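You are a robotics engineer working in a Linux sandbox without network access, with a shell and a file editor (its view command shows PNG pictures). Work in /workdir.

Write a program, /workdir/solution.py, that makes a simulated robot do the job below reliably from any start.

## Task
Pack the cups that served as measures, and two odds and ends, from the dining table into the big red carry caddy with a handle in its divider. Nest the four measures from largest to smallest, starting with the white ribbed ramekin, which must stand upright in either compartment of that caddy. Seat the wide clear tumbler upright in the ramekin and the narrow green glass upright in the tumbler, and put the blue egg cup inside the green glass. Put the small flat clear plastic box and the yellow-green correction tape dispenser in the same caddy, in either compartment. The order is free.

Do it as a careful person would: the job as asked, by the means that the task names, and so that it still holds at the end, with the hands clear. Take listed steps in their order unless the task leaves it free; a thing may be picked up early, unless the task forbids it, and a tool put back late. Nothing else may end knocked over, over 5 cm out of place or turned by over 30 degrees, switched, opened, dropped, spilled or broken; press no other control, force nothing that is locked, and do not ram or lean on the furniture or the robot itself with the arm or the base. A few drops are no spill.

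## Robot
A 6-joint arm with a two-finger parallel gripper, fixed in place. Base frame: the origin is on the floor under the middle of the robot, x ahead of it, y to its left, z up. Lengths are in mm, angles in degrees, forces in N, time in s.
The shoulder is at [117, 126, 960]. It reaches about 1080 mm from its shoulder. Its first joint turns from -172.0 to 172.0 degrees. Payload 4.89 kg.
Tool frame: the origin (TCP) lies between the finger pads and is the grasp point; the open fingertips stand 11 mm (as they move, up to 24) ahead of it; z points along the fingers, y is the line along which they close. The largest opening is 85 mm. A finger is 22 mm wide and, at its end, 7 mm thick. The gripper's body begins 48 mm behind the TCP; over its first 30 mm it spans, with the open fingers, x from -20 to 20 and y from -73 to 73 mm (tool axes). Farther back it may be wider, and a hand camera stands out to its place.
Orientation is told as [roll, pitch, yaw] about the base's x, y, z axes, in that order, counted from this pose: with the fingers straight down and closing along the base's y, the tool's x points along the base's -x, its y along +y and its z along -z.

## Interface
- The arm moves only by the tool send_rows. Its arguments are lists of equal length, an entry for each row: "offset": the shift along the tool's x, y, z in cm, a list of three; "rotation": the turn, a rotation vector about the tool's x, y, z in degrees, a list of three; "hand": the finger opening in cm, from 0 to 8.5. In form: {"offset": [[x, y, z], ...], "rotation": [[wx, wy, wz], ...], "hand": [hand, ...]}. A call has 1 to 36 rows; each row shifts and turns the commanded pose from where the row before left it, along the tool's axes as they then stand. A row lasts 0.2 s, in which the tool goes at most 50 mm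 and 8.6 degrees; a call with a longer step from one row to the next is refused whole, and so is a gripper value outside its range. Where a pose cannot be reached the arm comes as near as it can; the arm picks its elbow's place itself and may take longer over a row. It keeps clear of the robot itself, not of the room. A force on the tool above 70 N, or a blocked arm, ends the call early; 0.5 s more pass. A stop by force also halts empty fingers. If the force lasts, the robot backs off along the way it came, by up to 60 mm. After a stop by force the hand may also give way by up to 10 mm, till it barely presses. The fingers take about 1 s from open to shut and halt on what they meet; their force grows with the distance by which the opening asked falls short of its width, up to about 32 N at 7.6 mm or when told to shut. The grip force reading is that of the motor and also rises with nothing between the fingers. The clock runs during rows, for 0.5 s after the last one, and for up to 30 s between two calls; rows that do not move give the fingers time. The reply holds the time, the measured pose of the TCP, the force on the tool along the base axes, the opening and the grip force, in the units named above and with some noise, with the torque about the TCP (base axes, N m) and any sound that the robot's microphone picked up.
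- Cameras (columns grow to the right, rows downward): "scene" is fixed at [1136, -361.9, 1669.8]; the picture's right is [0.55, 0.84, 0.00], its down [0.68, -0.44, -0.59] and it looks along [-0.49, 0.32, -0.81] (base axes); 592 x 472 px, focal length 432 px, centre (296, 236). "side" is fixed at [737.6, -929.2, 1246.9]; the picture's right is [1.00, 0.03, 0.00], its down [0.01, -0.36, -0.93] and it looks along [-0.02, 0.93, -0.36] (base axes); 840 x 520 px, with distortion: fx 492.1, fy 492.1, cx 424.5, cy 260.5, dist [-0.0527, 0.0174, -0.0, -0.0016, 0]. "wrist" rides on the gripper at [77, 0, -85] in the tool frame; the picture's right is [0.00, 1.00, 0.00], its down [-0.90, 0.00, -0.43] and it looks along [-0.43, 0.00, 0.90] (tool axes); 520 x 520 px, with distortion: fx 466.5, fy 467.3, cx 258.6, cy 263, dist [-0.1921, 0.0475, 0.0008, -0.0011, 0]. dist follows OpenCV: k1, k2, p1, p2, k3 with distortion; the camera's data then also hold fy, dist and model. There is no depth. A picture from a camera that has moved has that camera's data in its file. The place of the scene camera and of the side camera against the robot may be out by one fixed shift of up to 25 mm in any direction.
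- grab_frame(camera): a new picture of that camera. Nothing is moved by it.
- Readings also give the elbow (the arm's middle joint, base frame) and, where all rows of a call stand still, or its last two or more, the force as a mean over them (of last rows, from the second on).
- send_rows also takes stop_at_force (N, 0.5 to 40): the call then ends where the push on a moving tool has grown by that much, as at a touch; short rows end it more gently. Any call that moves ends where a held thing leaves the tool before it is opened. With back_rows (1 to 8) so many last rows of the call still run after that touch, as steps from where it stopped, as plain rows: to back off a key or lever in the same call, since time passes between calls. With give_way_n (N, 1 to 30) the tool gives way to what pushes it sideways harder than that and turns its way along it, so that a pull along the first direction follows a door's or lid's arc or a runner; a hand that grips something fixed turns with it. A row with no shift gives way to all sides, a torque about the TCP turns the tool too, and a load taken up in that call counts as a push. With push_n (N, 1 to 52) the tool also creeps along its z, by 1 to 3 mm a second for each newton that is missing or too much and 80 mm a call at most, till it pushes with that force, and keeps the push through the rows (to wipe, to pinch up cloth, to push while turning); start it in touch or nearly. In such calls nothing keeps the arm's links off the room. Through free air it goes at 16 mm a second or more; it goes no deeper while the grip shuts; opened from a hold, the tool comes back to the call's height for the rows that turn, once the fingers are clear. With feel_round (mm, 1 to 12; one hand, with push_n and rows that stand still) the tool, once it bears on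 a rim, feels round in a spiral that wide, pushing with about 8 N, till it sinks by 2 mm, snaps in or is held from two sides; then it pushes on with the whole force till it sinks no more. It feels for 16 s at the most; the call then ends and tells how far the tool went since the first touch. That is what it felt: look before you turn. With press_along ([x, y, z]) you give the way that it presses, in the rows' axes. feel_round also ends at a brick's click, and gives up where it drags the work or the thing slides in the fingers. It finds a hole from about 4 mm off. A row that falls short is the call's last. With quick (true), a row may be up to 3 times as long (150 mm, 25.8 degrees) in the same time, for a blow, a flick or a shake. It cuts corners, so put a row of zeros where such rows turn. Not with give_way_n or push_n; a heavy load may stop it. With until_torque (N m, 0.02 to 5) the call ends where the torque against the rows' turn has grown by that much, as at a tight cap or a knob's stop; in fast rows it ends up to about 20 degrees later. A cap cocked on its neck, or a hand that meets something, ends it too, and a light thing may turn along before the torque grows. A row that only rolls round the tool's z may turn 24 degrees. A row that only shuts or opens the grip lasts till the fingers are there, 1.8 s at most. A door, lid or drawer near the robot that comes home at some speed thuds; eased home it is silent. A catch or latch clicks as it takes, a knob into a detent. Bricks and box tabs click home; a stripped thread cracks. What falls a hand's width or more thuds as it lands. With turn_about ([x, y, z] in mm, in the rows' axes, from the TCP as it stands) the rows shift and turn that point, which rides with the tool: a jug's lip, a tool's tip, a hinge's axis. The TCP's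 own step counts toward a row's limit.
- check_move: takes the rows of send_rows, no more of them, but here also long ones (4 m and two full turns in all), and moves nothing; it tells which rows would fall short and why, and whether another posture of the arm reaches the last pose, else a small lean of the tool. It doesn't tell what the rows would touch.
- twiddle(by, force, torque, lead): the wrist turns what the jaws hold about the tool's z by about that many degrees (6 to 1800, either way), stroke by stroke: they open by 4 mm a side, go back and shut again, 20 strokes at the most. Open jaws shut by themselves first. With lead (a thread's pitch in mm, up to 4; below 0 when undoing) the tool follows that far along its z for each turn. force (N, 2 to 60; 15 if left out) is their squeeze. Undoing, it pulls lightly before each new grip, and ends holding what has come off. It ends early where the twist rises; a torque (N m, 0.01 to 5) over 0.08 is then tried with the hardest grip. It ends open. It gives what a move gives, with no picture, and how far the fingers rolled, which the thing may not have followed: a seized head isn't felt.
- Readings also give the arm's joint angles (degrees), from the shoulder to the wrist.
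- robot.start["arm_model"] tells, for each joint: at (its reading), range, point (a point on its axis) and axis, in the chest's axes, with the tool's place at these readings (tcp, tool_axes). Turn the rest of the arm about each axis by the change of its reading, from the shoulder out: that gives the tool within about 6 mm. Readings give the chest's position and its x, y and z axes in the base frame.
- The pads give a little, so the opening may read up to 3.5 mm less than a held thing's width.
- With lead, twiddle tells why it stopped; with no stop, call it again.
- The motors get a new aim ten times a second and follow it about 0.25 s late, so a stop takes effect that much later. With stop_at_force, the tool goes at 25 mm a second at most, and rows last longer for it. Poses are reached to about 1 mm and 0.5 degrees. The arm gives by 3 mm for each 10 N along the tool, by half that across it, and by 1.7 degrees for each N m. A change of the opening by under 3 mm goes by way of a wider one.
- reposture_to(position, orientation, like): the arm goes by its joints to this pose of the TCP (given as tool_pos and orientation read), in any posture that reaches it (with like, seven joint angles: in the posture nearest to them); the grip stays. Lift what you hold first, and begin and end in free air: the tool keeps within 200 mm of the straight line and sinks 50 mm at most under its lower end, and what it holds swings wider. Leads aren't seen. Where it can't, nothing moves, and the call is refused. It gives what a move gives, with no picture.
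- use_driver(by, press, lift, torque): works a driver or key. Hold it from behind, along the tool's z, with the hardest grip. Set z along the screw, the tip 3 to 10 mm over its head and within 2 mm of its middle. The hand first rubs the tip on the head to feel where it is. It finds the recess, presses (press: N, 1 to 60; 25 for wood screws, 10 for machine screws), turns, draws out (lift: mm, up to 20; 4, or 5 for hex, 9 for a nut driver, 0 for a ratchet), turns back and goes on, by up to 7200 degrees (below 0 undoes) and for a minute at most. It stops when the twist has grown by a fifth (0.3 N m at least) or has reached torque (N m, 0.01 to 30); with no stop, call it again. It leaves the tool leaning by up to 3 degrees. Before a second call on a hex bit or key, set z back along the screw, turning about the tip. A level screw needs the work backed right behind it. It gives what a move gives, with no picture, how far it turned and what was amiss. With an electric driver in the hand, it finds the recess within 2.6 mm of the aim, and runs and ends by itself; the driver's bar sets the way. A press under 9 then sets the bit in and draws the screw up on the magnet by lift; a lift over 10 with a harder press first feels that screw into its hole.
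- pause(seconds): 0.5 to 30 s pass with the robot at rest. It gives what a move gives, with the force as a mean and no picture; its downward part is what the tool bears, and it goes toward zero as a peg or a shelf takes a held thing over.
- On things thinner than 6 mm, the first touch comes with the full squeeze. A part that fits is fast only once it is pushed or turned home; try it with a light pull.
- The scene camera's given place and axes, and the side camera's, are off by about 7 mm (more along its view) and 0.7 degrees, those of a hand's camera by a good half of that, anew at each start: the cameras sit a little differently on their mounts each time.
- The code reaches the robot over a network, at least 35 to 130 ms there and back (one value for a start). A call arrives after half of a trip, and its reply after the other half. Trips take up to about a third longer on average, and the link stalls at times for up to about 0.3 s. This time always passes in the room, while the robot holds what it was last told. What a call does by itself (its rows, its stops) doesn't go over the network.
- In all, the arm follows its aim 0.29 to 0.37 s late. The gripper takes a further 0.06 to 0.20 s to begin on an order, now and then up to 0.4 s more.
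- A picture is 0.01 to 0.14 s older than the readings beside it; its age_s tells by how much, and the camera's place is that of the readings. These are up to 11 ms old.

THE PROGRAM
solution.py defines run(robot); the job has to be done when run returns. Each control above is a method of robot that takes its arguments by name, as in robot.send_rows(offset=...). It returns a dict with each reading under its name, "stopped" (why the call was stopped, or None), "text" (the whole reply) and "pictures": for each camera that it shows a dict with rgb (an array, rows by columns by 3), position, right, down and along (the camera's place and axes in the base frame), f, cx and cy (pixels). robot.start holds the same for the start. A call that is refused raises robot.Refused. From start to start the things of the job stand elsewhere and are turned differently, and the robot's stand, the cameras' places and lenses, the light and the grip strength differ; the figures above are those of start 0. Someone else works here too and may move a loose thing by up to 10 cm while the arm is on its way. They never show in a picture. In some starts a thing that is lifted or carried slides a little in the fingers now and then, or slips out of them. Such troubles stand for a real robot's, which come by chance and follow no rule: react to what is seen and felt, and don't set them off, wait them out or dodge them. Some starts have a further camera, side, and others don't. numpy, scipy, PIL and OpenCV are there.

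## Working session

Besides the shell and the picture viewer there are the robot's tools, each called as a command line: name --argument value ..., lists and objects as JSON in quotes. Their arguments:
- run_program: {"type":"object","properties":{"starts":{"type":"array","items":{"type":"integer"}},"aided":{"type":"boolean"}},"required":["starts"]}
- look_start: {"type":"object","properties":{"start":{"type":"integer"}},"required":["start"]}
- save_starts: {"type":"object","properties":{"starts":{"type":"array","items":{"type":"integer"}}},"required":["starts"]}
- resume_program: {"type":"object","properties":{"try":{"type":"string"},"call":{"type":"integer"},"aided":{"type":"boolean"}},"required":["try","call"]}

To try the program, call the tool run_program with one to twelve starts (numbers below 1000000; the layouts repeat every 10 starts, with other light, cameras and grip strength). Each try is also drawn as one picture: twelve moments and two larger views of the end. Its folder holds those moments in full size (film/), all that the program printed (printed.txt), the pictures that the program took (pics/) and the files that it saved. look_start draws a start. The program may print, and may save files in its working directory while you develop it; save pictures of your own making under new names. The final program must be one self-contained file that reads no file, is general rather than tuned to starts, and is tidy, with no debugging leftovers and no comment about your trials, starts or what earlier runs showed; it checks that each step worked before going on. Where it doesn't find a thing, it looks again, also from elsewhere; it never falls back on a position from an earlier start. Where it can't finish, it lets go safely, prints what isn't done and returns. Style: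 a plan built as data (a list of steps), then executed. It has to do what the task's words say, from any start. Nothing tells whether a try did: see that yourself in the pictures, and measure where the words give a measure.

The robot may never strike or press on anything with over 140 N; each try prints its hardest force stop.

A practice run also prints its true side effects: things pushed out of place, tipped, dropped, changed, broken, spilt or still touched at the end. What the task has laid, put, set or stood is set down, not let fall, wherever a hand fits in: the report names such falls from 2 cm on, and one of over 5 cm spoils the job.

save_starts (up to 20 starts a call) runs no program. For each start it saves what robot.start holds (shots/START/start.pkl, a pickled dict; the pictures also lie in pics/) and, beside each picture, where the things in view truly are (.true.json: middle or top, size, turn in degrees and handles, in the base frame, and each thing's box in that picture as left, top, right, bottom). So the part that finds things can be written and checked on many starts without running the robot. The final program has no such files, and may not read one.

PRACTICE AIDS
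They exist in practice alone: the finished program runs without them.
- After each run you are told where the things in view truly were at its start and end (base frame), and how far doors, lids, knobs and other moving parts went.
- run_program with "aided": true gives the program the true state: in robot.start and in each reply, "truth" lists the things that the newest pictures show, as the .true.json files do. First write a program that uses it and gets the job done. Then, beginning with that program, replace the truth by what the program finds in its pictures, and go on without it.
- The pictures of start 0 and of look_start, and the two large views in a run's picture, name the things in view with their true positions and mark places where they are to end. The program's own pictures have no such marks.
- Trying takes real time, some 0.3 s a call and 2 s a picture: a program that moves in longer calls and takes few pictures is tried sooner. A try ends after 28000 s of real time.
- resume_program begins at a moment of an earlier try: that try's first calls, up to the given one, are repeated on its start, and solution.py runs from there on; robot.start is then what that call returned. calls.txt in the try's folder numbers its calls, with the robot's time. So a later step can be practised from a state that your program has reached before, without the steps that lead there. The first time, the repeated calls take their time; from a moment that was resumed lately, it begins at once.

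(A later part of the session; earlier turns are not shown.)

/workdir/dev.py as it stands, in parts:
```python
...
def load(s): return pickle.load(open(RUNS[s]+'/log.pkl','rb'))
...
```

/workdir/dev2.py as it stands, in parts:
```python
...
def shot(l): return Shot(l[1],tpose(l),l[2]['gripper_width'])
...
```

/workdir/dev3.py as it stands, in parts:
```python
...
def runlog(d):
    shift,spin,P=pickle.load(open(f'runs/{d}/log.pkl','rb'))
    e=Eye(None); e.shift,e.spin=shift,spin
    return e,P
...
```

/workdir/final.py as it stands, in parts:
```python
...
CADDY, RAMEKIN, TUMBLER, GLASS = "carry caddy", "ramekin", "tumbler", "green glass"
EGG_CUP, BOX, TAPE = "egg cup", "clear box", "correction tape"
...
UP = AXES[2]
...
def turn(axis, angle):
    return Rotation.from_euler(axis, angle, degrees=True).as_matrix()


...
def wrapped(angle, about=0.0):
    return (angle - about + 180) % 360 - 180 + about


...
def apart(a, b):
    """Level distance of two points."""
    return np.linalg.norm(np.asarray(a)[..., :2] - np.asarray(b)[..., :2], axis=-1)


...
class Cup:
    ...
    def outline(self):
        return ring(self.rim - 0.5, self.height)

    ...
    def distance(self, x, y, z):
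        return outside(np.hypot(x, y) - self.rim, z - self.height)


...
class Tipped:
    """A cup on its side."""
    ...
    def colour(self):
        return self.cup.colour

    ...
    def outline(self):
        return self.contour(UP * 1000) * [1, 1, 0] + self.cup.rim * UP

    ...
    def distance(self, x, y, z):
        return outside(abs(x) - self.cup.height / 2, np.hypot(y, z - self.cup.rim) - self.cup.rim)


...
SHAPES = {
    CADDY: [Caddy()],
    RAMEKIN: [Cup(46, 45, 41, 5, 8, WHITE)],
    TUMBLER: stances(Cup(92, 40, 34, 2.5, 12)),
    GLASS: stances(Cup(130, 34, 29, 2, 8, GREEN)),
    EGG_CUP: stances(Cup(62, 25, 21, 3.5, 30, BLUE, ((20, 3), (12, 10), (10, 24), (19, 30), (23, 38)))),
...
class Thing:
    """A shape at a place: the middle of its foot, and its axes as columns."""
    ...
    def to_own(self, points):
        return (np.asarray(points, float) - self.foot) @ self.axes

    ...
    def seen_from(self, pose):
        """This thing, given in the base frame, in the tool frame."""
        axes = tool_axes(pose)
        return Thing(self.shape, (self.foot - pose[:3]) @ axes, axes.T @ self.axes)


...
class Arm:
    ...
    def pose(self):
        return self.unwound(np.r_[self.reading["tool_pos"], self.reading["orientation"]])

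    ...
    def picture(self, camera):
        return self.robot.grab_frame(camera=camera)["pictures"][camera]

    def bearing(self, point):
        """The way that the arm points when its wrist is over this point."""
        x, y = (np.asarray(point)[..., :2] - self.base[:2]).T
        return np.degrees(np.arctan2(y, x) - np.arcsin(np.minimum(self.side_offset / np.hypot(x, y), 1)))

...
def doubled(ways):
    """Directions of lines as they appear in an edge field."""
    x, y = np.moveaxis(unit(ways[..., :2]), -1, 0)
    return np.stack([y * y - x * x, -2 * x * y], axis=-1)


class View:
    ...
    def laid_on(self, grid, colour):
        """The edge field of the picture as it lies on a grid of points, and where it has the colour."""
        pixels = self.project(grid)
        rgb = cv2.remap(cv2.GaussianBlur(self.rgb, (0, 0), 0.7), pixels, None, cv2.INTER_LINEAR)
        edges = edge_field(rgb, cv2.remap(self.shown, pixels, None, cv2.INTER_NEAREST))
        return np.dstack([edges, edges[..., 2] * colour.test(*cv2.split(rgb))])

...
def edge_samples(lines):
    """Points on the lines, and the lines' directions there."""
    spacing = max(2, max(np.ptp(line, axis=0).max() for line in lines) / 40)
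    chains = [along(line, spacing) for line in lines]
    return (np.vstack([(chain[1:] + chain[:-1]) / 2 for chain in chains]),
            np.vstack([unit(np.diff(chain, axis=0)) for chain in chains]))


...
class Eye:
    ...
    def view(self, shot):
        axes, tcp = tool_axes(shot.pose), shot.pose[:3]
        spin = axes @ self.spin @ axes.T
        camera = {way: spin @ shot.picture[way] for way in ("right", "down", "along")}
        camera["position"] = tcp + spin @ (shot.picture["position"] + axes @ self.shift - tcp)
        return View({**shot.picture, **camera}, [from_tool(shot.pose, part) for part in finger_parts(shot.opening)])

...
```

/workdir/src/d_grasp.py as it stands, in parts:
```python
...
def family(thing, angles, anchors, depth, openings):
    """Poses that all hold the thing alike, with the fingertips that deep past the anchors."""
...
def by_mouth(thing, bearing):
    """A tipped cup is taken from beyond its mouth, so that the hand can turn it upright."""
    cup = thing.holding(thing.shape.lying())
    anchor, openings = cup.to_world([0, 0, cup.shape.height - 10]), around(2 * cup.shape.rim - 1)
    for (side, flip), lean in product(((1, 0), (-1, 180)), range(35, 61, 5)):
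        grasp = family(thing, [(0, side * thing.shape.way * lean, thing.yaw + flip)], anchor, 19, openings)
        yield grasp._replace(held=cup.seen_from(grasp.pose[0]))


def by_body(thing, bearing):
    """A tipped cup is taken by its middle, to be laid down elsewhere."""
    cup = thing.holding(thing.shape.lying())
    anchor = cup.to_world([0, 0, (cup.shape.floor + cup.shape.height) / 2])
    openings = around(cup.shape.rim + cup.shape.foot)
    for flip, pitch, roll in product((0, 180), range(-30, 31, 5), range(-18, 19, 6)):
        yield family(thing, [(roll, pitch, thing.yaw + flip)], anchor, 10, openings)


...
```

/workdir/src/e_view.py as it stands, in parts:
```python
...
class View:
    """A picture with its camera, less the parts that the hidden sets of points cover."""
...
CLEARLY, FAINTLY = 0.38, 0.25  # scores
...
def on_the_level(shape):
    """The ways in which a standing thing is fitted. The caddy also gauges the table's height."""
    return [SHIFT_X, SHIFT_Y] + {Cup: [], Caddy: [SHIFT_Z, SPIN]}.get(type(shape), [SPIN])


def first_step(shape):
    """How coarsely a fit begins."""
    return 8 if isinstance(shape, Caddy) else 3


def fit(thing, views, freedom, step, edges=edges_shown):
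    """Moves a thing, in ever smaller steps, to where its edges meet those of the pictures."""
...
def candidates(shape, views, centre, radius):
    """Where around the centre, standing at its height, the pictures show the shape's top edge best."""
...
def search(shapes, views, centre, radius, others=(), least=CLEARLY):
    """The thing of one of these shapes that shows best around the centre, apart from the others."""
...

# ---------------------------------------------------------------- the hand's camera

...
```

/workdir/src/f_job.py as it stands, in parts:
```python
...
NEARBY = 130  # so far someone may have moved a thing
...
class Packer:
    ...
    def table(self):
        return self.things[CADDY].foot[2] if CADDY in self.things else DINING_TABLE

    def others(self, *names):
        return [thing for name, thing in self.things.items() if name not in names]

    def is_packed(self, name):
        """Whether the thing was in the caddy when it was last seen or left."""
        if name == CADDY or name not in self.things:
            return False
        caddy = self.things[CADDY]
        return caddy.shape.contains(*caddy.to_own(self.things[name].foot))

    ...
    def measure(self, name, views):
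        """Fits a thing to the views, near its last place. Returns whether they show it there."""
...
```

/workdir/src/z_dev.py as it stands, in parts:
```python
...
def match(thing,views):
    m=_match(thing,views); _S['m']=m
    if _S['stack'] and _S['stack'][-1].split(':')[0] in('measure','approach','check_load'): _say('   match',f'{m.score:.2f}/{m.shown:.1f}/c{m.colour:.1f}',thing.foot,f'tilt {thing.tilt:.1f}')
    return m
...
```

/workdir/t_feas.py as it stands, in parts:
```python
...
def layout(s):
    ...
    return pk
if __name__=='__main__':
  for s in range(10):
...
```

```bash
cd /workdir; cat src/f_job.py
```

```text
# ---------------------------------------------------------------- the job

DINING_TABLE = 760  # the usual height, a first guess until the table is measured
SAFE, FAR = 250, 380  # heights over the table: clear of all that stands on it, and for an overview
NEARBY = 130  # so far someone may have moved a thing
ATTEMPTS = 8
EMPTY = 3  # with less between them, the fingers hold nothing
TOUCH, BUMP = 3, 5  # forces: to set a thing down with, and to stop at on the way
INSIDE_DROP = 35  # the knuckles meet the glass's rim when the egg cup is this far from its floor


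class Packer:
    """Finds the things and carries out the steps of the plan."""

    def __init__(self, robot):
        self.arm = Arm(robot)
        self.eye = Eye(self.arm)
        self.shapes = {name: shapes[:1] for name, shapes in SHAPES.items()}  # nothing has fallen over yet
        self.things = {}  # name: the thing as last seen or left
        self.vacated = []  # places on the table from which a thing has been taken
        self.tried = []  # poses of the grasps and landings of the step in hand
        self.grasp = None  # the grasp in use

    @property
    def table(self):
        return self.things[CADDY].foot[2] if CADDY in self.things else DINING_TABLE

    def others(self, *names):
        return [thing for name, thing in self.things.items() if name not in names]

    def is_packed(self, name):
        """Whether the thing was in the caddy when it was last seen or left."""
        if name == CADDY or name not in self.things:
            return False
        caddy = self.things[CADDY]
        return caddy.shape.contains(*caddy.to_own(self.things[name].foot))

    def is_filled(self, name):
        """Whether another thing was in this cup, and so hid a part of it."""
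        cup = self.things[name]
        return any(other.foot[2] > cup.foot[2] and cup.distance(other.foot) < -10 for other in self.others(name))

    # ---- looking

    def look(self, target, yaw, slant, height):
        self.arm.opening = FULL_OPENING
        self.arm.travel(self.eye.viewpoint(target, yaw, slant, self.table + height), self.table + SAFE)
        return self.eye.view(self.eye.shoot())

    def look_round(self, spot):
        """Three views of a spot on the table, beginning on the side where the hand is."""
        spot, bearing = np.r_[spot[:2], self.table + 40], self.arm.bearing(spot)
        side = 1 if self.arm.pose[5] > bearing else -1
        return [self.look(spot, bearing + side * yaw, slant, FAR) for yaw, slant in ((70, 22), (0, 15), (-70, 22))]

    def look_closely(self, name):
        thing = self.things[name]
        if name == CADDY:
            return self.look_round(thing.foot)
        yaw = self.arm.bearing(thing.foot)
        if self.is_packed(name):  # along the compartment, so that no wall hides it
            yaw += wrapped(2 * (self.things[CADDY].yaw - yaw)) / 2
        return [self.look(thing.top, yaw, slant, SAFE) for slant in (5, 22)]

    def hints(self, names):
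        """Where the scene camera seems to show these things. It is good for a rough place only."""
        scene = [View(self.arm.picture("scene"))]
        caddy = self.things.get(CADDY)
        centre = np.r_[caddy.foot[:2] if caddy else self.arm.base[:2] + [450, 0], self.table]
        found = [search(self.shapes[name], scene, centre, 650 if caddy else 800, least=FAINTLY) for name in names]
        return [thing.foot for thing in found if thing]

    def spots(self, name):
        """Where to look for a thing: where it was, where it seems to be, then all over the reach."""
        if name in self.things:
            yield self.things[name].foot
        yield from self.hints([name])
        ahead = self.arm.bearing(self.things[CADDY].foot) if CADDY in self.things else 0
        for offset in (0, -30, 30, -60, 60):
            yield self.arm.base + turn("z", ahead + offset)[:, 0] * 700

    def notice(self, names, views, spot):
        """Searches the views for these things on the table. Returns whether they show any."""
        centre, found = np.r_[spot[:2], self.table], {}
        for name in names:
            others = [] if name == CADDY else [*self.others(*names), *found.values()]
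            if thing := search(self.shapes[name], views, centre, 400, others):
                found[name] = thing
        self.things.update(found)
        return bool(found)

    def measure(self, name, views):
        """Fits a thing to the views, near its last place. Returns whether they show it there."""
        thing = self.things[name]
        freedom = on_the_level(thing.shape) + [SHIFT_Z] * self.is_packed(name)
        seen = fit(thing, views, freedom, first_step(thing.shape))
        there = match(seen, views).score > (FAINTLY if self.is_filled(name) else CLEARLY)
        if there:
            self.things[name] = seen
        return there

    def sight(self, name):
        """Looks closely at where a thing should be, and around there. Returns whether it is found."""
        views = self.look_closely(name)
        if self.measure(name, views):
            return True
        others = [] if name == CADDY or self.is_packed(name) else self.others(name)
        moved = search(self.shapes[name], views, self.things[name].foot, NEARBY, others)
        if moved:
            self.things[name] = moved
        return bool(moved) and self.measure(name, self.look_closely(name))

    def locate(self, name):
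        """Looks at one spot after the other, until the thing is seen from close by."""
        if name in self.things and self.sight(name):
            return
        for spot in self.spots(name):
            if self.notice([name], self.look_round(spot), spot) and self.sight(name):
                return
        raise Lost(f"the {name} is nowhere to be seen")

    def survey(self, names):
        """Finds the caddy, the table's height and the things, and learns how the camera sits."""
        eye = self.eye
        hints = self.hints(names)
        eye.learn_shift([eye.shoot()])
        self.locate(CADDY)
        spot = np.median(hints or [self.things[CADDY].foot], axis=0)
        self.look_round(spot)
        shots = eye.album[-6:]
        eye.learn_shift(eye.album)
        self.notice(names, [eye.view(shot) for shot in shots], spot)
        eye.learn_spin(shots, [thing for thing in self.things.values() if isinstance(thing.shape, Cup)])
        views = [eye.view(shot) for shot in shots]
        self.measure(CADDY, views)
        self.notice(names, views, spot)
        for name in names:
            if name not in self.things:
                with suppress(Lost):
                    self.locate(name)
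        self.shapes = SHAPES

    def check_load(self):
        """Measures how the thing sits in the fingers, in which it may have slid or swung."""
        grasp, pose = self.grasp, self.arm.pose
        if self.arm.width < max(grasp.width / 2, EMPTY):
            raise Trouble("it is not in the fingers")
        views, expected = [self.eye.view(self.eye.shoot())], grasp.held.carried_by(pose)
        if grasp.hold:  # spread fingers centre their load, but read the same without it
            if match(expected, views).colour < 1:
                raise Trouble("it is not on the fingers")
            return
        slides = [fit(replace(expected, foot=expected.foot - by * UP), views, [SHIFT_Z], 2) for by in (0, 7, 14, 21)]
        slid = max(slides, key=lambda thing: match(thing, views).score - abs(thing.foot - expected.foot)[2] / 200)
        forward, closing, outward = tool_axes(pose).T
        swung = fit(slid, views, [np.r_[forward, 0, 0, 0], np.r_[outward, 0, 0, 0], np.r_[0, 0, 0, closing]], 2)
        seen = swung if match(swung, views).score > match(slid, views).score + 0.1 else slid
        if match(seen, views).score > FAINTLY:
            self.grasp = grasp._replace(held=seen.seen_from(pose))

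    # ---- where things belong

    def room(self, obstacles):
        return Room(self.arm, obstacles, self.tried)

    def in_place(self, step):
        thing, host = self.things[step.name], self.things[step.into]
        x, y, z = host.to_own(thing.foot)
        if isinstance(thing.shape, Tipped):
            return False
        if step.into == CADDY:
            return host.shape.contains(x, y, z) and abs(z - host.shape.floor) < 12
        return np.hypot(x, y) < host.shape.rim - thing.shape.foot and -20 < z - host.shape.floor < 10

    def berth(self, step):
        """The nest goes into the corner nearest to the robot, the odds and ends wherever there is room."""
        thing, host = self.things[step.name], self.things[step.into]
        shape, yaws = host.shape, self.things[CADDY].yaw + np.arange(0, 360, 10)
        obstacles, floor = self.others(step.name), shape.floor + INSIDE_DROP * (step.grip == "inside")
        if step.into != CADDY:
            feet = [host.foot + floor * UP]
            obstacles = [other for other in obstacles if other is self.things[CADDY] or apart(other.foot, host.foot) > 20]
        elif isinstance(thing.shape, Cup):
            corners = host.to_world([(x, y, floor) for x in (-80, 80) for y in (-shape.lane, shape.lane)])
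            feet = [min(corners, key=lambda foot: 2 * apart(foot, self.arm.base) + apart(foot, thing.foot))]
        else:
            lanes = [side * (shape.lane + offset) for side in (-1, 1) for offset in (-3, 0)]
            feet = host.to_world([(x, y, floor) for x in range(-100, 101, 20) for y in lanes])
            yaws = host.yaw + np.array([80, 90, 100, -80, -90, -100])
        return Berth(feet, yaws, self.room(obstacles), shape.height - floor, self.arm.base)

    def stopover(self, name):
        """The cleared part of the table, where a thing can be set down and taken afresh."""
        middle = np.mean(self.vacated + [self.things[name].foot], axis=0)
        return Berth(self.vacated[:], np.arange(0, 360, 15), self.room(self.others(name)), 0, middle)

    # ---- moving things

    def approach(self, name, grasp):
        """Brings the fingers over the thing and looks once more. Returns the grasp, set right."""
        arm, thing = self.arm, self.things[name]
        arm.opening = grasp.approach
        arm.travel(arm.within_reach(raised(grasp.pose, self.table + SAFE - grasp.pose[2])), self.table + SAFE)
        arm.travel(raised(grasp.pose, HOVER), 0, step=25)
        views = [self.eye.view(self.eye.shoot())]
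        seen = fit(thing, views, on_the_level(thing.shape), 2)
        if match(seen, views).score < CLEARLY or apart(seen.foot, thing.foot) > 5:
            raise Trouble("it is no longer where it was")
        self.things[name] = seen
        return grasp._replace(pose=grasp.pose + np.r_[seen.foot - thing.foot, 0, 0, 0])

    def pick(self, name, grasp):
        arm = self.arm
        self.tried.append(grasp.pose)
        arm.settle(raised(grasp.pose, HOVER))
        if arm.feel_to(grasp.pose, BUMP, step=8):
            if arm.pose[2] > grasp.pose[2] + 6:
                raise Trouble("the fingers met something on their way down")
            arm.move(raised(arm.pose, 2))
        self.grasp = grasp
        arm.set_opening(grasp.hold)
        if not grasp.width / 2 < arm.width < grasp.width + 15:
            raise Trouble("the fingers did not close on it")
        arm.move(raised(arm.pose, 40), step=10)
        arm.travel(self.carrying(arm.pose), 0, step=30)
        self.check_load()

    def carrying(self, pose):
        """The pose, raised until the held thing clears all that stands on the table."""
        return raised(pose, self.table + SAFE - self.grasp.held.carried_by(pose).foot[2])

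    def carry(self, pose):
        above = self.carrying(pose)
        self.arm.travel(above, above[2], step=30)

    def put(self, name, pose, depth):
        """Lowers the held thing by touch, corrected from a last look over the rim, and lets go."""
        arm, goal = self.arm, self.grasp.held.carried_by(pose)
        self.tried.append(pose)
        self.carry(pose)
        for leeway in (12, 30):  # a thing that has slid since the look touches down early
            if arm.feel_to(raised(pose, depth + 30), BUMP, step=15):
                raise Trouble("something is in the way")
            self.check_load()
            pose = upright_poses(self.grasp.held, [goal.foot], [goal.yaw])[0]
            arm.settle(raised(pose, depth + 20))
            if not arm.feel_to(raised(pose, -12), TOUCH, step=4):
                raise Trouble("there is nothing to set it on")
            if arm.pose[2] < pose[2] + leeway:
                break
            arm.move(raised(pose, depth + 35))
        else:
            raise Trouble("it does not go all the way down")
        self.things[name] = self.grasp.held.carried_by(pose)
        self.things[name].foot[2] -= INSIDE_DROP * bool(self.grasp.hold and depth)
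        self.release()

    def release(self):
        self.arm.set_opening(self.grasp.release)
        self.grasp = None
        self.withdraw()

    def withdraw(self):
        """Straight up, with the fingers as they are."""
        arm = self.arm
        rise = self.table + SAFE - arm.pose[2]
        if rise > 0:
            arm.travel(raised(arm.pose, min(rise, 60)), 0, step=15)
            arm.travel(arm.pose, self.table + SAFE, step=30)

    def let_go(self):
        """After trouble: sets back what the fingers still hold, and brings the hand clear."""
        arm, grasp = self.arm, self.grasp
        if grasp and arm.width > EMPTY:
            try:
                if apart(arm.pose, grasp.pose) > 15:
                    self.carry(grasp.pose)
                arm.feel_to(raised(grasp.pose, -2), TOUCH)
            except Trouble:
                arm.feel_to(raised(arm.pose, self.table - arm.pose[2]), TOUCH)
            if arm.width > EMPTY:
                arm.set_opening(grasp.release)
        self.grasp = None
        self.withdraw()

    def ways(self, step):
        """Grips for a thing, each with the berth that it leads to. A tipped cup is first stood up."""
        shape, stopover = self.things[step.name].shape, self.stopover(step.name)
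        if not isinstance(shape, Tipped):
            yield step.grip, self.berth(step)
        elif stopover.feet:
            yield "mouth", stopover
            yield "body", handier(shape, stopover) or stopover

    def move_thing(self, step):
        """Takes a thing to its berth or, where the grasp does not fit in there, nearer on the table."""
        name, thing, stopover = step.name, self.things[step.name], self.stopover(step.name)
        for grip, berth in self.ways(step):
            if grasp := best_grasp(thing, grip, self.room(self.others(name)), berth):
                break
        else:
            raise Trouble("the hand has no room or no reach to take it")
        grasp = self.approach(name, grasp)
        if grip == step.grip and not self.is_packed(name):
            self.vacated.append(thing.foot)
        self.pick(name, grasp)
        merit, pose = best_landing(self.grasp, berth)
        if merit < 0 and stopover.feet:
            berth = stopover
            merit, pose = best_landing(self.grasp, berth)
        if merit < 0:
            raise Trouble("there is no room to set it down")
        self.put(name, pose, berth.depth)

    def carry_out(self, step):
        """Returns None once the thing is seen in its place, else what stands against it."""
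        reason = "it does not stay in its place"
        self.tried.clear()
        for attempt in range(ATTEMPTS + 1):
            try:
                if attempt or self.is_packed(step.name):
                    self.locate(step.into)
                self.locate(step.name)
                if self.in_place(step):
                    return None
                if attempt < ATTEMPTS:
                    self.move_thing(step)
            except Lost as lost:
                return str(lost)
            except Trouble as trouble:
                reason = str(trouble)
                self.let_go()
        return reason


def run(robot):
    packer = Packer(robot)
    undone = {step.name: "not begun" for step in PLAN}
    try:
        packer.survey([step.name for step in PLAN])
        for step in PLAN + PLAN:  # the second time round catches up and checks what can still be seen
            covered = any(other.into == step.name and other.name not in undone for other in PLAN)
            if step.into in undone:
                undone[step.name] = f"the {step.into} is not in its place"
            elif not covered:
                undone[step.name] = packer.carry_out(step)
                if undone[step.name] is None:
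                    del undone[step.name]
    except (Trouble, robot.Refused) as trouble:
        print(f"Stopped: {trouble}")
        with suppress(Trouble, robot.Refused):
            packer.let_go()
    for step in PLAN:
        if step.name in undone:
            print(f"Not done: the {step.name} into the {step.into} ({undone[step.name]})")
```

```bash
cd /workdir; cp -r src old/src_v3; python - <<'E'
import re
p='src/d_grasp.py'; s=open(p).read()
old=s[s.index("    for (side, flip), lean in product(((1, 0), (-1, 180)), range(35, 61, 5)):"):s.index("def by_body")]
new='''    for lean in range(35, 61, 5):
        grasp = family(thing, [(0, lean, thing.yaw + 90 - 90 * thing.shape.way)], anchor, 19, openings)
        yield grasp._replace(held=cup.seen_from(grasp.pose[0]))


'''
s=s.replace(old,new); open(p,'w').write(s)
E
cat mk.sh; cat src/y_drop.py; cat src/z_dev.py; cat t_plan.py; cat dev3.py; cat t_lie3.py
```

```text
#!/bin/bash
cd /workdir; cat src/[a-f]_*.py > final.py
if [ "$1" = dev ]; then cat final.py $2 src/z_dev.py > solution.py; else cp final.py solution.py; fi
python3 -c "import solution" && wc -l solution.py


# ================================================================ practice: let each cup fall once, then go on as usual
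_DROP = (TUMBLER, GLASS, EGG_CUP)
_pick = Packer.pick
def _dropping_pick(pk, name, grasp):
    _pick(pk, name, grasp); done = pk.__dict__.setdefault('dropped', set())
    if name in _DROP and name not in done:
        done.add(name); arm = pk.arm
        way = unit(np.r_[(np.mean(pk.vacated, axis=0) * .5 + pk.things[CADDY].foot * .1 + np.r_[pk.things[name].foot] * .4 - arm.pose[:3])[:2], 0])
        held = pk.grasp.held
        pose = arm.pose + np.r_[way * 20, 0, 50 * np.sign(-arm.pose[4] - 1), 0]
        pose[2] += pk.table + 50 - held.carried_by(pose).hull()[:, 2].min() + 60 * (name != EGG_CUP)
        pose[:2] += (held.carried_by(arm.pose).middle - held.carried_by(pose).middle)[:2] + 20 * way[:2]
        pose = arm.within_reach(pose)
        if pk.room(pk.others(name)).gaps(pose[None], np.vstack([hand_points(85), held.hull()]), 0)[0] > 15: arm.move(pose)
        arm.set_opening(pk.grasp.release); pk.grasp = None; arm.reading = arm.robot.pause(seconds=2)
        raise Trouble('practice drop')
Packer.pick = _dropping_pick


# ================================================================ development log
import pickle, sys, time, traceback
np.set_printoptions(linewidth=200, suppress=True, precision=1)
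_TRUE={'carry caddy':CADDY,'ramekin':RAMEKIN,'tumbler':TUMBLER,'water glass':GLASS,'egg cup':EGG_CUP,'clear clip box':BOX,'correction tape':TAPE}
_run=run; _S={'truth':{},'stack':[],'pics':[],'lines':[],'arm':None,'short':[]}
def _say(*a,short=False):
    t=_S['arm'].reading['time_s'] if _S['arm'] else 0
    line=f'{t:6.1f} '+' '.join(str(x) for x in a); _S['lines'].append('  '*len(_S['stack'])+line)
    if short: _S['short'].append(line[:120])
def _err(name,thing):
    t=_S['truth'].get(name)
    return '' if not t or thing is None else f"err{thing.middle-t['centre']} tilt{t['tilt']}"
def _wrap(cls,name,after=None):
    f=getattr(cls,name)
    def g(self,*a,**k):
        _S['stack'].append(name+(':'+str(getattr(a[0],'name',a[0])) if a and isinstance(a[0],(str,Step)) else ''))
        try:
            r=f(self,*a,**k)
            if after: after(self,r,*a)
            return r
        except Trouble as e:
            if not getattr(e,'said',0): e.said=1; _say('TROUBLE',_S['stack'][:1],_S['stack'][-1],str(e)[:90],_S['arm'].pose,_S['arm'].width,short=True)
            raise
        finally: _S['stack'].pop()
    setattr(cls,name,g)
_match=match
def match(thing,views):
    m=_match(thing,views); _S['m']=m
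    if _S['stack'] and _S['stack'][-1].split(':')[0] in('measure','approach','check_load'): _say('   match',f'{m.score:.2f}/{m.shown:.1f}/c{m.colour:.1f}',thing.foot,f'tilt {thing.tilt:.1f}')
    return m
_search=search
def search(shapes,views,*a,**k):
    t=_search(shapes,views,*a,**k); n=[k for k,v in SHAPES.items() if v[0] is shapes[0]][0]
    _say('search',n,len(views),None if t is None else (t.foot,round(float(t.yaw)),type(t.shape).__name__,t.shape.height,np.round(_match(t,views),2).tolist(),_err(n,t))); return t
_bl=best_landing
def best_landing(grasp,berth):
    r=_bl(grasp,berth)
    if _S['stack'][-1].startswith('move_thing') and _S.get('picked'): _say('landing',round(r[0],2),r[1],short=r[0]<0)
    return r
def _pic(self,cam):
    rep=self.robot.grab_frame(camera=cam); r=rep['pictures'][cam]
    for t in rep.get('truth') or []:
        if t['name'] in _TRUE: _S['truth'][_TRUE[t['name']]]=t
    _S['pics'].append(('/'.join(_S['stack']),r,{k:v for k,v in self.reading.items() if k not in('pictures','truth')},rep.get('truth') or []))
    _say('pic',len(_S['pics'])-1,cam,self.pose,self.width,'lag',np.round(np.array(r['position'])-from_tool(self.pose,LENS),1) if cam=='wrist' else '')
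    return r
Arm.picture=_pic
_wrap(Arm,'feel_to',lambda s,r,g,*a:_say('feel',r,'left',s.pose-s.unwound(g)))
_wrap(Arm,'set_opening',lambda s,r,o:_say('opening',o,s.width,s.reading['finger_force']))
_wrap(Packer,'survey',lambda s,r,*a:(_say('survey table',round(s.table,1),s.eye.shift,Rotation.from_matrix(s.eye.spin).as_rotvec(degrees=True)*10,'missing',[n for n in SHAPES if n not in s.things],short=True),[_say(n,t.foot,_err(n,t)) for n,t in s.things.items()]))
_wrap(Eye,'learn_shift',lambda s,r,*a:_say('shift',s.shift)); _wrap(Packer,'locate'); _wrap(Packer,'sight')
_wrap(Packer,'measure',lambda s,r,n,v:_say('sight',n,r,f"{_S['m'].score:.2f}",s.things[n].foot,_err(n,s.things[n]),short=not r))
def _cl(s,r):
    n=_S['stack'][0].split(':')[1]; h=s.grasp.held; w=h.carried_by(s.arm.pose); _say('load',n,'mid',h.middle,f'tilt {w.tilt:.1f}',_err(n,w))
_wrap(Packer,'check_load',_cl)
_wrap(Packer,'approach',lambda s,r,n,g:(_S.update(picked=0),_say('grasp',r.pose,'shift',r.pose[:3]-g.pose[:3],'mid',g.held.middle,_err(n,s.things[n]))))
_wrap(Packer,'ways',lambda s,r,st:isinstance(s.things[st.name].shape,Tipped) and _say('tipped',st.name,s.things[st.name].foot,round(s.things[st.name].yaw),s.things[st.name].shape.way,_err(st.name,s.things[st.name]),short=True))
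_wrap(Packer,'pick',lambda s,r,*a:_S.update(picked=1))
_wrap(Packer,'put',lambda s,r,*a:_S.update(picked=0))
_wrap(Packer,'let_go',lambda s,r:_S.update(picked=0)); _wrap(Packer,'move_thing')
_wrap(Packer,'carry_out',lambda s,r,st:_say('RESULT',st.name,r,short=r is not None))
_init=Packer.__init__
def _i(self,robot): _init(self,robot); _S['arm']=self.arm; _S['packer']=self
Packer.__init__=_i
def run(robot):
    for k in('truth','stack','pics','lines','short'): _S[k].clear()
    try: _run(robot)
    except Exception: _say(traceback.format_exc()); print(traceback.format_exc()[-700:])
    finally:
        _say('end',short=True); print('\n'.join(_S['short'][-14:])); open('log.txt','w').write('\n'.join(_S['lines'])+'\n')
        e=_S['packer'].eye; pickle.dump((e.shift,e.spin,_S['pics']),open('log.pkl','wb'))
from t_feas import *
for s in ():
    pk=layout(s); T=pk.things
    for step in PLAN:
      for k in range(2):
        berth=pk.berth(step); th=T[step.name]
        g=best_grasp(th,step.grip,pk.room(pk.others(step.name)),berth); m,p=best_landing(g,berth); so=m<0
        if so: berth=pk.stopover(step.name); m,p=best_landing(g,berth)
        pk.vacated.append(th.foot); T[step.name]=g.held.carried_by(p)
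        print('  ',step.name[:8].ljust(8),g.pose.round(),'->',p.round(),'rel',T[CADDY].to_own(T[step.name].foot).round(),f'm{m:.2f}')
        if not so: break
res={}
for s in range(10):
    pk=layout(s); T=pk.things
    for step in PLAN[:4]:
        th=T.pop(step.name); pk.vacated.append(th.foot)
        if step.name==RAMEKIN: continue
        k=0
        while k<4:
            L=Thing(SHAPES[step.name][1+k%2],np.r_[th.foot[:2]+rng.normal(0,70,2),770],turn('z',rng.uniform(0,360)))
            pts=L.to_world(edge_samples([L.shape.outline()])[0])
            if min(o.distance(pts).min() for o in T.values())<0 or pk.things[CADDY].shape.contains(*T[CADDY].to_own(L.foot)): continue
            k+=1; T[step.name]=L; seq=[]
            for it in range(3):
                for grip,berth in pk.ways(step):
                    if g:=best_grasp(T[step.name],grip,pk.room(pk.others(step.name)),berth): break
                if not g: seq.append('none'); break
                m,p=best_landing(g,berth); seq.append(grip+('!' if m<0 else '')); T[step.name]=g.held.carried_by(p)
                if grip=='mouth': assert T[step.name].tilt<.1; break
            del T[step.name]; r=res.setdefault(step.name,{}); r[' '.join(seq)]=r.get(' '.join(seq),0)+1
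print(res)
from dev2 import *
import os
from vz import tile
def runlog(d):
    shift,spin,P=pickle.load(open(f'runs/{d}/log.pkl','rb'))
    e=Eye(None); e.shift,e.spin=shift,spin
    return e,P
def tt(t):
    th=tthing(t); return th
from dev3 import *
INV={v:k for k,v in TRUE.items()}
cases=[]
for d in sorted(glob.glob('runs/014_*')+glob.glob('runs/015_*')+['runs/013_start47']):
    e,P=runlog(d[5:]); seen=set()
    for i in range(len(P)-2):
        L=P[i:i+3]
        if not all(l[1]['rgb'].shape[:2]==(520,520) and l[2]['tool_pos'][2]>1130 and 'check' not in l[0] for l in L): continue
        if abs(L[1][2]['orientation'][1]-5.4)>1.5: continue
        T={t['name']:t for l in L for t in l[3]}
        for n in (TUMBLER,GLASS,EGG_CUP):
            t=T.get(INV[n])
            if not t or not 84<t['tilt']<93 or t['centre'][2]<780: continue
            c0=np.r_[t['centre'][:2],769.5]; V=[e.view(shot(l)) for l in L]
            spot=V[1].position+V[1].axes[:,2]*330; key=(n,tuple(np.round(c0[:2]/20)),tuple(np.round(spot[:2]/40)))
            if key in seen or apart(spot,c0)>260: continue
            seen.add(key); sh=SHAPES[n][1]
            b=max((fit(Thing(sh,c0,turn('z',y)),V[:],on_the_level(sh),3) for y in range(0,360,12)),key=lambda t:match(t,V).score)
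            m=match(b,V)
            if m.shown>1.3: cases.append((d[5:],i,n,b.foot,b.yaw,m.score,np.r_[spot[:2],769.5]))
pickle.dump(cases,open('lie_cases.pkl','wb'))
for n in (TUMBLER,GLASS,EGG_CUP): print(n,[round(float(c[5]),2) for c in cases if c[2]==n])
```

```bash
cd /workdir; ./mk.sh; head -20 dev2.py; cat > t_lie4.py <<'E'
from dev3 import *
import time, sys
cases=pickle.load(open('lie_cases.pkl','rb'))
cache={}
def views(d,i):
    if d not in cache: cache[d]=runlog(d)
    e,P=cache[d]; return [e.view(shot(l)) for l in P[i:i+3]]
def cand(shape, views, centre, radius, pixel=2, blur=0, both=False, k=15):
    points, tangents = edge_samples([shape.outline()])
    size = apart(points, [0, 0]).max()
    half = int(size / pixel) + 2
    steps = np.arange(-radius - size, radius + size, pixel)
    grid = centre + np.dstack(np.broadcast_arrays(steps, steps[:, None], points[0, 2]))
    *layers, coloured = cv2.split(sum(view.laid_on(grid, shape.colour) for view in views))
    if blur: layers=[cv2.GaussianBlur(l,(0,0),blur) for l in layers]
    best, best_yaw = np.zeros((2, *grid.shape[:2]))
    for yaw in np.arange(0, 180, np.degrees(2.5 * pixel / size)):
        axes = turn("z", yaw)
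        columns, rows, _ = ((points @ axes.T / pixel).round().astype(int) + half).T
        ways = doubled(tangents @ axes.T)
        lw=abs(tangents[:,0])>abs(tangents[:,1])
        parts=[np.ones(len(rows),bool)] if not both else [lw&(points[:,1]>0),lw&(points[:,1]<0)] if both==1 else [lw&(points[:,1]>0),lw&(points[:,1]<0),~lw]
        sc=[]
        for part_ in parts:
            kernel = np.zeros((2 * half + 1, 2 * half + 1, 3), np.float32)
            w=ways[part_]-(ways.mean(axis=0) if not both else 0)
            np.add.at(kernel, (rows[part_], columns[part_]), np.c_[w, np.ones(part_.sum())] / part_.sum())
            a, b, shown = (cv2.filter2D(layer, -1, part, borderType=cv2.BORDER_CONSTANT) for layer, part in zip(layers, cv2.split(kernel)))
            sc.append((a + b) / (shown + 1))
        score=np.min(sc,axis=0)
        best_yaw[score > best] = yaw
        best = np.maximum(best, score)
    window = (2 * half, 2 * half)
    best *= cv2.blur(coloured, window) > cv2.blur(layers[2], window) * shape.colour.share / 3
    peaks = np.argwhere((best == cv2.dilate(best, np.ones((k, k)))) & (best > 0.02) & (apart(grid, centre) < radius))
    peaks = sorted(map(tuple, peaks), key=lambda peak: -best[peak])[:200]
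    return [(Thing(shape, np.r_[grid[peak][:2], centre[2]], turn("z", best_yaw[peak])),best[peak]) for peak in peaks]
if __name__=='__main__':
  for kw in (dict(),dict(both=1),dict(both=2),dict(pixel=3),dict(pixel=3,both=2)):
    out={}; t0=time.time()
    for d,i,n,foot,yaw,sc,spot in cases:
        if n==EGG_CUP: continue
        V=views(d,i); way=1 if 0<=yaw<180 else -1; sh=SHAPES[n][1 if way==1 else 2]
        C=cand(sh,V,spot,400,**kw)
        r=[j for j,(c,s) in enumerate(C) if apart(c.foot,foot)<14 and abs(wrapped(2*(c.yaw-yaw)))<20]
        out.setdefault(n,[]).append(r[0] if r else -1)
    print(kw,round(time.time()-t0)); [print('   ',n[:5],v) for n,v in out.items()]
E
timeout 570 python t_lie4.py
```

```text
1286 solution.py
from dev import *
import sys,time
np.set_printoptions(linewidth=200,suppress=True,precision=2)
for f in sorted(glob.glob('src/[a-f]_*.py')): exec(compile(open(f).read(),f,'exec'))
TRUE={'carry caddy':CADDY,'ramekin':RAMEKIN,'tumbler':TUMBLER,'water glass':GLASS,'egg cup':EGG_CUP,'clear clip box':BOX,'correction tape':TAPE}
def tthing(t): return Thing(SHAPES[TRUE[t['name']]][0],np.array([*t['centre'][:2],t['centre'][2]-t['size'][2]/2]),turn('z',t['yaw']))
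def truths(l): return {TRUE[t['name']]:tthing(t) for t in l[3] if t['name'] in TRUE}
def tpose(l): return np.r_[l[2]['tool_pos'],l[2]['orientation']]
CT=pickle.load(open('cal_true.pkl','rb'))
def truepic(s,p):
    x=CT[s]; A=Rc(p).T; Q=A@Rotation.from_rotvec(x[3:6],degrees=True).as_matrix()
    return {**p,'position':p['position']+A@x[:3],'right':Q[:,0],'down':Q[:,1],'along':Q[:,2]}
def tview(s,l): return View(truepic(s,l[1]),[from_tool(tpose(l),p) for p in finger_parts(l[2]['gripper_width'])])
def draw(view,things,k=1,edges=None,gain=True):
    im=np.ascontiguousarray(view.rgb[:,:,::-1]).astype(np.float32)
    if gain: im=255*np.clip(im/np.percentile(im,99),0,1)**.75
    im[view.shown==0]*=[1,.7,.7]; im=cv2.resize(im.astype(np.uint8),None,fx=k,fy=k,interpolation=cv2.INTER_CUBIC if k>=1 else cv2.INTER_AREA)
    for t in things:
        for p in view.project(t.to_world(edge_samples((edges or edges_shown)(t,view))[0])):
            cv2.circle(im,tuple(int(a) for a in ((p+.5)*k-.5).round()),0 if k<2 else 1,(0,255,0),-1)
{} 51
    green [3, 12, 4, 10, 2, 1, 2, 1, 2, 0, 6, 5, 0, 0, 2, 0, 2]
    tumbl [11, 16, 6, 9, 3, 4, 2, 6, 29, -1, -1, 4, -1, 5, -1, 2, 21]
{'both': 1} 94
    green [4, 18, 0, 15, 2, 0, 0, 1, 2, 1, 3, 8, 0, 0, 0, 3, 5]
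    tumbl [-1, 37, 21, 13, 19, 4, 9, 12, 20, 43, -1, -1, -1, 16, -1, -1, 28]
{'both': 2} 144
    green [6, -1, -1, -1, 10, 23, -1, 14, 0, 3, 22, 3, -1, 7, -1, 0, 1]
    tumbl [25, -1, -1, 5, 4, 5, 2, 3, -1, -1, 73, -1, -1, 15, -1, 1, 15]
{'pixel': 3} 19
    green [5, 13, 5, 10, 2, 5, 3, 2, 2, 0, 14, 7, 1, 0, 2, 0, 1]
    tumbl [-1, -1, 8, -1, 5, 13, 3, -1, -1, 31, -1, 5, -1, 18, -1, 3, -1]
{'pixel': 3, 'both': 2} 51
    green [13, -1, -1, -1, 7, 18, -1, 12, 3, -1, -1, 5, -1, -1, -1, 0, 0]
    tumbl [-1, -1, 1, -1, 3, 11, 3, -1, -1, 10, -1, 2, -1, -1, -1, 1, -1]
```

```bash
cd /workdir; cat > t_lie5.py <<'E'
from t_lie4 import *
for d,i,n,foot,yaw,sc,spot in cases:
    if n!=TUMBLER: continue
    V=views(d,i); T=Thing(SHAPES[n][1],foot,turn('z',yaw))
    print(d,i,round(apart(foot,spot)),round(sc,2),[ (round(np.degrees(np.arctan2(*T.to_own(v.position)[[0,2]]))),round(np.degrees(np.arctan2(*T.to_own(v.position)[[1,2]]))),round(float(match(T,[v]).score),2),round(float(match(T,[v]).shown),1)) for v in V])
ol=Tipped.outline
for wide,kw in ((1.06,dict()),(1.06,dict(blur=1)),(1.12,dict(blur=1)),(1.06,dict(k=7))):
    Tipped.outline=lambda s: ol(s)*[1,wide,1]
    out={}; t0=time.time()
    for d,i,n,foot,yaw,sc,spot in cases:
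        if n==EGG_CUP: continue
        V=views(d,i); way=1 if 0<=yaw<180 else -1; sh=SHAPES[n][1 if way==1 else 2]
        C=cand(sh,V,spot,400,**kw)
        r=[j for j,(c,s) in enumerate(C) if apart(c.foot,foot)<14 and abs(wrapped(2*(c.yaw-yaw)))<20]
        out.setdefault(n,[]).append(r[0] if r else -1)
    print(wide,kw,round(time.time()-t0)); [print('   ',n[:5],v) for n,v in out.items()]
E
timeout 570 python t_lie5.py
```

```text
014_start40 17 23 0.39 [(8, -21, 0.26, 1.0), (-9, -10, 0.37, 1.0), (-15, 10, 0.46, 1.0)]
014_start40 27 74 0.44 [(11, -8, 0.34, 1.0), (-9, -1, 0.39, 1.0), (-17, 17, 0.46, 1.0)]
014_start40 42 109 0.38 [(10, -30, 0.22, 1.0), (-7, -19, 0.43, 1.0), (-11, 1, 0.43, 1.0)]
014_start40 54 113 0.54 [(-4, -26, 0.42, 1.0), (-21, -16, 0.53, 1.0), (-27, 3, 0.49, 1.0)]
014_start41 30 242 0.42 [(-23, 36, 0.49, 0.8), (-8, 26, 0.35, 0.7), (-4, 6, 0.27, 0.5)]
014_start41 42 146 0.44 [(5, -17, 0.25, 1.0), (-6, 1, 0.42, 1.0), (-25, 9, 0.49, 1.0)]
014_start41 52 103 0.5 [(-21, 12, 0.52, 1.0), (-2, 5, 0.56, 1.0), (9, -13, 0.3, 1.0)]
014_start46 17 56 0.51 [(1, -16, 0.42, 1.0), (-16, -6, 0.45, 1.0), (-23, 13, 0.53, 1.0)]
014_start46 27 164 0.42 [(-13, -28, 0.37, 0.8), (-27, -17, 0.31, 1.0), (-30, 2, 0.36, 0.9)]
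014_start46 57 164 0.47 [(-14, -6, 0.45, 1.0), (-13, -23, 0.4, 0.9), (2, -34, 0.4, 1.0)]
014_start46 67 256 0.39 [(-19, -36, 0.24, 0.4), (-32, -25, 0.33, 1.0), (-34, -7, 0.3, 0.7)]
015_start40 30 148 0.51 [(-26, -16, 0.6, 1.0), (-8, -9, 0.41, 1.0), (2, 9, 0.32, 1.0)]
015_start40 34 235 0.47 [(1, -11, 0.29, 0.6), (-6, -29, 0.31, 0.7), (-22, -37, 0.52, 1.0)]
015_start44 30 184 0.49 [(-4, 12, 0.37, 1.0), (-12, -7, 0.51, 0.9), (-29, -15, 0.51, 0.8)]
015_start44 34 260 0.58 [(-23, -38, 0.57, 0.9), (-9, -28, 0.54, 0.5), (-5, -10, 0.25, 0.2)]
015_start44 37 209 0.52 [(-5, -1, 0.41, 0.6), (-12, -20, 0.48, 0.9), (-27, -29, 0.51, 0.7)]
015_start44 40 183 0.5 [(-8, 7, 0.52, 1.0), (12, 8, 0.4, 1.0), (27, 21, 0.48, 0.9)]
1.06 {} 48
    green [7, 11, 3, 12, 2, 1, 1, 3, 2, 0, 11, 8, 0, 0, 2, 0, 4]
    tumbl [18, 17, 6, 14, 5, 7, 3, 8, -1, 27, -1, -1, -1, 7, -1, 1, 23]
1.06 {'blur': 1} 52
    green [7, 13, 4, 12, 2, 1, 1, 3, 2, 0, 13, 9, 2, 0, 3, 1, 6]
    tumbl [22, 20, 8, 12, 5, 5, 3, 7, -1, 25, -1, -1, -1, 9, -1, 2, 27]
1.12 {'blur': 1} 54
    green [14, 18, 8, 14, 4, 4, 2, 9, 4, 2, 27, 19, 5, 2, 3, 2, 8]
    tumbl [49, -1, -1, -1, 6, 13, 15, 27, 29, -1, -1, -1, 4, -1, -1, -1, 43]
1.06 {'k': 7} 45
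    green [9, 15, 3, 14, 2, 1, 1, 3, 2, 0, 15, 9, 0, 0, 2, 0, 4]
    tumbl [24, 20, 10, 17, 7, 8, 5, 11, 123, 38, -1, 4, 12, 13, 10, 1, 37]
```

```bash
cd /workdir; python - <<'E'
p='src/e_view.py'; s=open(p).read()
old=s[s.index("def search("):s.index("# ---------------------------------------------------------------- the hand's camera")]
new='''def search(shapes, views, centre, radius, possible, least=CLEARLY):
    """The thing of one of these shapes that shows best around the centre, at a place that is possible."""
    best = None
    for shape in shapes:
        for guess in filter(possible, candidates(shape, views, centre, radius)):
            thing = fit(guess, views, on_the_level(shape), first_step(shape))
            score, shown, colour = match(thing, views)
            score *= np.interp(colour, [0, 1], [0.5, 1])
            if score > least and shown > min(1.3, 0.7 * len(views)) and possible(thing):
                least, best = score, thing
    return best


'''
s=s.replace(old,new); open(p,'w').write(s)

p='src/f_job.py'; s=open(p).read()
old=s[s.index("    def hints(self, names):"):s.index("    def measure(self, name, views):")]
new='''    def room_for(self, name, others):
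        """A test of whether a thing can be the named one: within reach and apart from the others."""

        def possible(thing):
            alone = all(other.distance(thing.foot + 10 * UP) > 5 for other in others)
            return name == CADDY or alone and apart(thing.foot, self.arm.base) < REACH

        return possible

    def hints(self, names):
        """Where the scene camera seems to show these things. It is good for a rough place only."""
        scene = [View(self.arm.picture("scene"))]
        caddy = self.things.get(CADDY)
        centre = np.r_[caddy.foot[:2] if caddy else self.arm.base[:2] + [450, 0], self.table]
        found = [search(self.shapes[name], scene, centre, 650 if caddy else 800,
                        self.room_for(name, self.others(name)), FAINTLY) for name in names]
        return [thing.foot for thing in found if thing]

    def spots(self, name):
        """Where to look for a thing: where it was, where it seems to be, then ever farther from there."""
        if name in self.things:
            yield self.things[name].foot
        yield from self.hints([name])
        last = self.things.get(name) or self.things.get(CADDY)
        middle = last.foot if last else self.arm.base + [600, 0, 0]
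        ways = turn("z", self.arm.bearing(middle) + np.arange(-60, 61, 20))[:, :, 0]
        spots = [self.arm.base + way * reach for way in ways for reach in (550, 800)]
        yield from sorted(spots, key=lambda spot: apart(spot, middle))

    def notice(self, names, views, spot):
        """Searches the views for these things on the table. Returns whether they show any."""
        centre, found = np.r_[spot[:2], self.table], {}
        for name in names:
            possible = self.room_for(name, [*self.others(*names), *found.values()])
            if thing := search(self.shapes[name], views, centre, 400, possible):
                found[name] = thing
        self.things.update(found)
        return bool(found)

'''
s=s.replace(old,new)
s=s.replace('''        others = [] if name == CADDY or self.is_packed(name) else self.others(name)
        moved = search(self.shapes[name], views, self.things[name].foot, NEARBY, others)
''','''        possible = self.room_for(name, [] if self.is_packed(name) else self.others(name))
        moved = search(self.shapes[name], views, self.things[name].foot, NEARBY, possible)
''')
s=s.replace("ATTEMPTS = 8\n","REACH = 1050  # a thing that is farther from the shoulder cannot be taken\nATTEMPTS = 8\n")
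open(p,'w').write(s)
E
cat t_feas.py | head -30; python - <<'E'
import sys; sys.path.insert(0,'/workdir')
import os; os.chdir('/workdir')
from t_feas import *
for s in range(10):
    pk=layout(s); print(s,pk.arm.base.round(),{n[:5]:(int(apart(t.foot,pk.arm.base)),int(pk.arm.bearing(t.foot))) for n,t in pk.things.items()})
E
```

```text
from dev3 import *
import json
rng=np.random.default_rng(0); res={}
def layout(s):
    st=pickle.load(open(f'shots/{s}/start.pkl','rb'))
    class R: start=st
    pk=Packer(R); T={}
    for f in glob.glob(f'shots/{s}/**/*.true.json',recursive=True):
        j=json.load(open(f)); 
        for t in (j if isinstance(j,list) else j['things']):
            if t['name'] in TRUE: T[TRUE[t['name']]]=tthing(t)
    T[CADDY].foot[2]=770; pk.things=T
    return pk
if __name__=='__main__':
  for s in range(10):
    pk=layout(s); T=pk.things
    for step in PLAN[:4]:
        th=T.pop(step.name); pk.vacated.append(th.foot)
        if step.name==RAMEKIN: continue
        k=0
        while k<12:
            L=Thing(SHAPES[step.name][1],np.r_[th.foot[:2]+rng.normal(0,70,2),770],turn('z',rng.uniform(0,360)))
            pts=L.to_world(edge_samples([L.shape.outline()])[0])
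            if min(o.distance(pts).min() for o in T.values())<0 or pk.things[CADDY].shape.contains(*T[CADDY].to_own(L.foot)): continue
            k+=1; room=pk.room(list(T.values()))
            fam=grasp_families(L,'mouth',0); ok=[round(abs(f.pose[0,4])) for f in fam if room.merits(f.pose,hand_points(f.approach))[0]>=0]
            res.setdefault(step.name,[]).append(max(ok or [0]))
  for n,r in res.items(): r=np.array(r); print(n,{a:round((r>=a).mean(),2) for a in (20,30,35,40,45)})
  pk=layout(0)
  for n in (TUMBLER,GLASS,EGG_CUP):
0 [ 60.   0. 960.] {'ramek': (589, -30), 'carry': (682, -7), 'tumbl': (728, -26), 'green': (948, -30), 'egg c': (671, -39), 'clear': (722, -47), 'corre': (835, -35)}
1 [ 60.   0. 960.] {'ramek': (575, -26), 'carry': (688, -2), 'tumbl': (715, -22), 'green': (899, -25), 'egg c': (648, -36), 'clear': (693, -45), 'corre': (811, -27)}
2 [ 60.   0. 960.] {'ramek': (606, -35), 'carry': (680, -11), 'tumbl': (743, -30), 'green': (949, -28), 'egg c': (696, -43), 'clear': (753, -50), 'corre': (867, -34)}
3 [ 60.   0. 960.] {'ramek': (651, -72), 'carry': (750, -50), 'tumbl': (791, -68), 'green': (874, -73), 'egg c': (728, -81), 'clear': (772, -88), 'corre': (991, -71)}
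4 [ 60.   0. 960.] {'ramek': (624, -24), 'carry': (737, -2), 'tumbl': (764, -21), 'green': (891, -25), 'egg c': (694, -34), 'clear': (735, -42), 'corre': (858, -34)}
5 [ 60.   0. 960.] {'ramek': (652, -32), 'carry': (730, -10), 'tumbl': (790, -28), 'green': (904, -33), 'egg c': (739, -40), 'clear': (792, -47), 'corre': (1027, -32)}
6 [ 60.   0. 960.] {'ramek': (589, -30), 'carry': (682, -7), 'tumbl': (727, -26), 'green': (862, -37), 'egg c': (671, -40), 'clear': (722, -47), 'corre': (928, -31)}
7 [ 60.   0. 960.] {'ramek': (575, -26), 'carry': (688, -2), 'tumbl': (715, -22), 'green': (897, -27), 'egg c': (648, -36), 'clear': (693, -45), 'corre': (819, -33)}
8 [ 60.   0. 960.] {'ramek': (589, -30), 'carry': (682, -7), 'tumbl': (727, -26), 'green': (917, -25), 'egg c': (671, -39), 'clear': (722, -47), 'corre': (869, -36)}
9 [ 60.  -0. 960.] {'ramek': (575, -26), 'carry': (688, -2), 'tumbl': (715, -22), 'green': (914, -26), 'egg c': (648, -36), 'clear': (693, -45), 'corre': (797, -30)}
```

```bash
cd /workdir; grep -n "search green" runs/015_start40/log.txt | cut -c1-190 | head -20; cat vz.py | head -20
```

```text
4:     0.0 search green glass 1 (array([ 921.4, -396.3,  760. ]), 0, 'Cup', 130, [0.56, 1.0, 4.51], 'err[-15.6 -35.3 -10. ] tilt0')
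27:    35.5 search green glass 6 (array([ 938.3, -363. ,  768.2]), 0, 'Cup', 130, [0.6, 1.64, 4.22], 'err[ 1.3 -2.  -1.8] tilt0')
35:    35.5 search green glass 6 (array([ 938.3, -361.4,  769. ]), 0, 'Cup', 130, [0.61, 1.63, 4.23], 'err[ 1.3 -0.4 -1. ] tilt0')
514:       771.0 search green glass 2 None
518:     781.2 search green glass 3 (array([1063.1, -451.7,  769. ]), 18, 'Tipped', 68, [0.38, 1.99, 4.83], 'err[ 278.1 -193.7    1. ] tilt88')
import pickle,cv2,numpy as np
from lib0 import *
def K(p): return np.array([[p['f'],0,p['cx']],[0,p.get('fy',p['f']),p['cy']],[0,0,1.]])
def Rc(p): return np.array([p['right'],p['down'],p['along']],float)
def proj(p,X):
    X=np.asarray(X,float).reshape(-1,3); Y=(X-p['position'])@Rc(p).T
    return cv2.projectPoints(Y,np.zeros(3),np.zeros(3),K(p),np.array(p.get('dist',np.zeros(5)),float))[0].reshape(-1,2)
def plane_view(p,o,u,v,ur,vr,s=3,grid=10):
    U,V=np.meshgrid(np.arange(ur[0],ur[1],1/s),np.arange(vr[0],vr[1],1/s))
    X=o+U[...,None]*u+V[...,None]*v
    q=proj(p,X).reshape(U.shape+(2,)).astype(np.float32)
    im=cv2.remap(np.ascontiguousarray(p['rgb'][:,:,::-1]),q[...,0],q[...,1],cv2.INTER_CUBIC)
    return im
def grid(im,ur,vr,s,g=20):
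    im=im.copy()
    for a in range(int(np.ceil(ur[0]/g)*g),int(ur[1]),g):
        x=int((a-ur[0])*s); ov=im.copy(); cv2.line(ov,(x,0),(x,im.shape[0]),(0,255,255),1); im=cv2.addWeighted(ov,.3,im,.7,0); cv2.putText(im,str(a),(x+1,10),0,.35,(0,0,255),1)
    for a in range(int(np.ceil(vr[0]/g)*g),int(vr[1]),g):
        y=int((a-vr[0])*s); ov=im.copy(); cv2.line(ov,(0,y),(im.shape[1],y),(0,255,255),1); im=cv2.addWeighted(ov,.3,im,.7,0); cv2.putText(im,str(a),(0,y-1),0,.35,(0,0,255),1)
    return im
```

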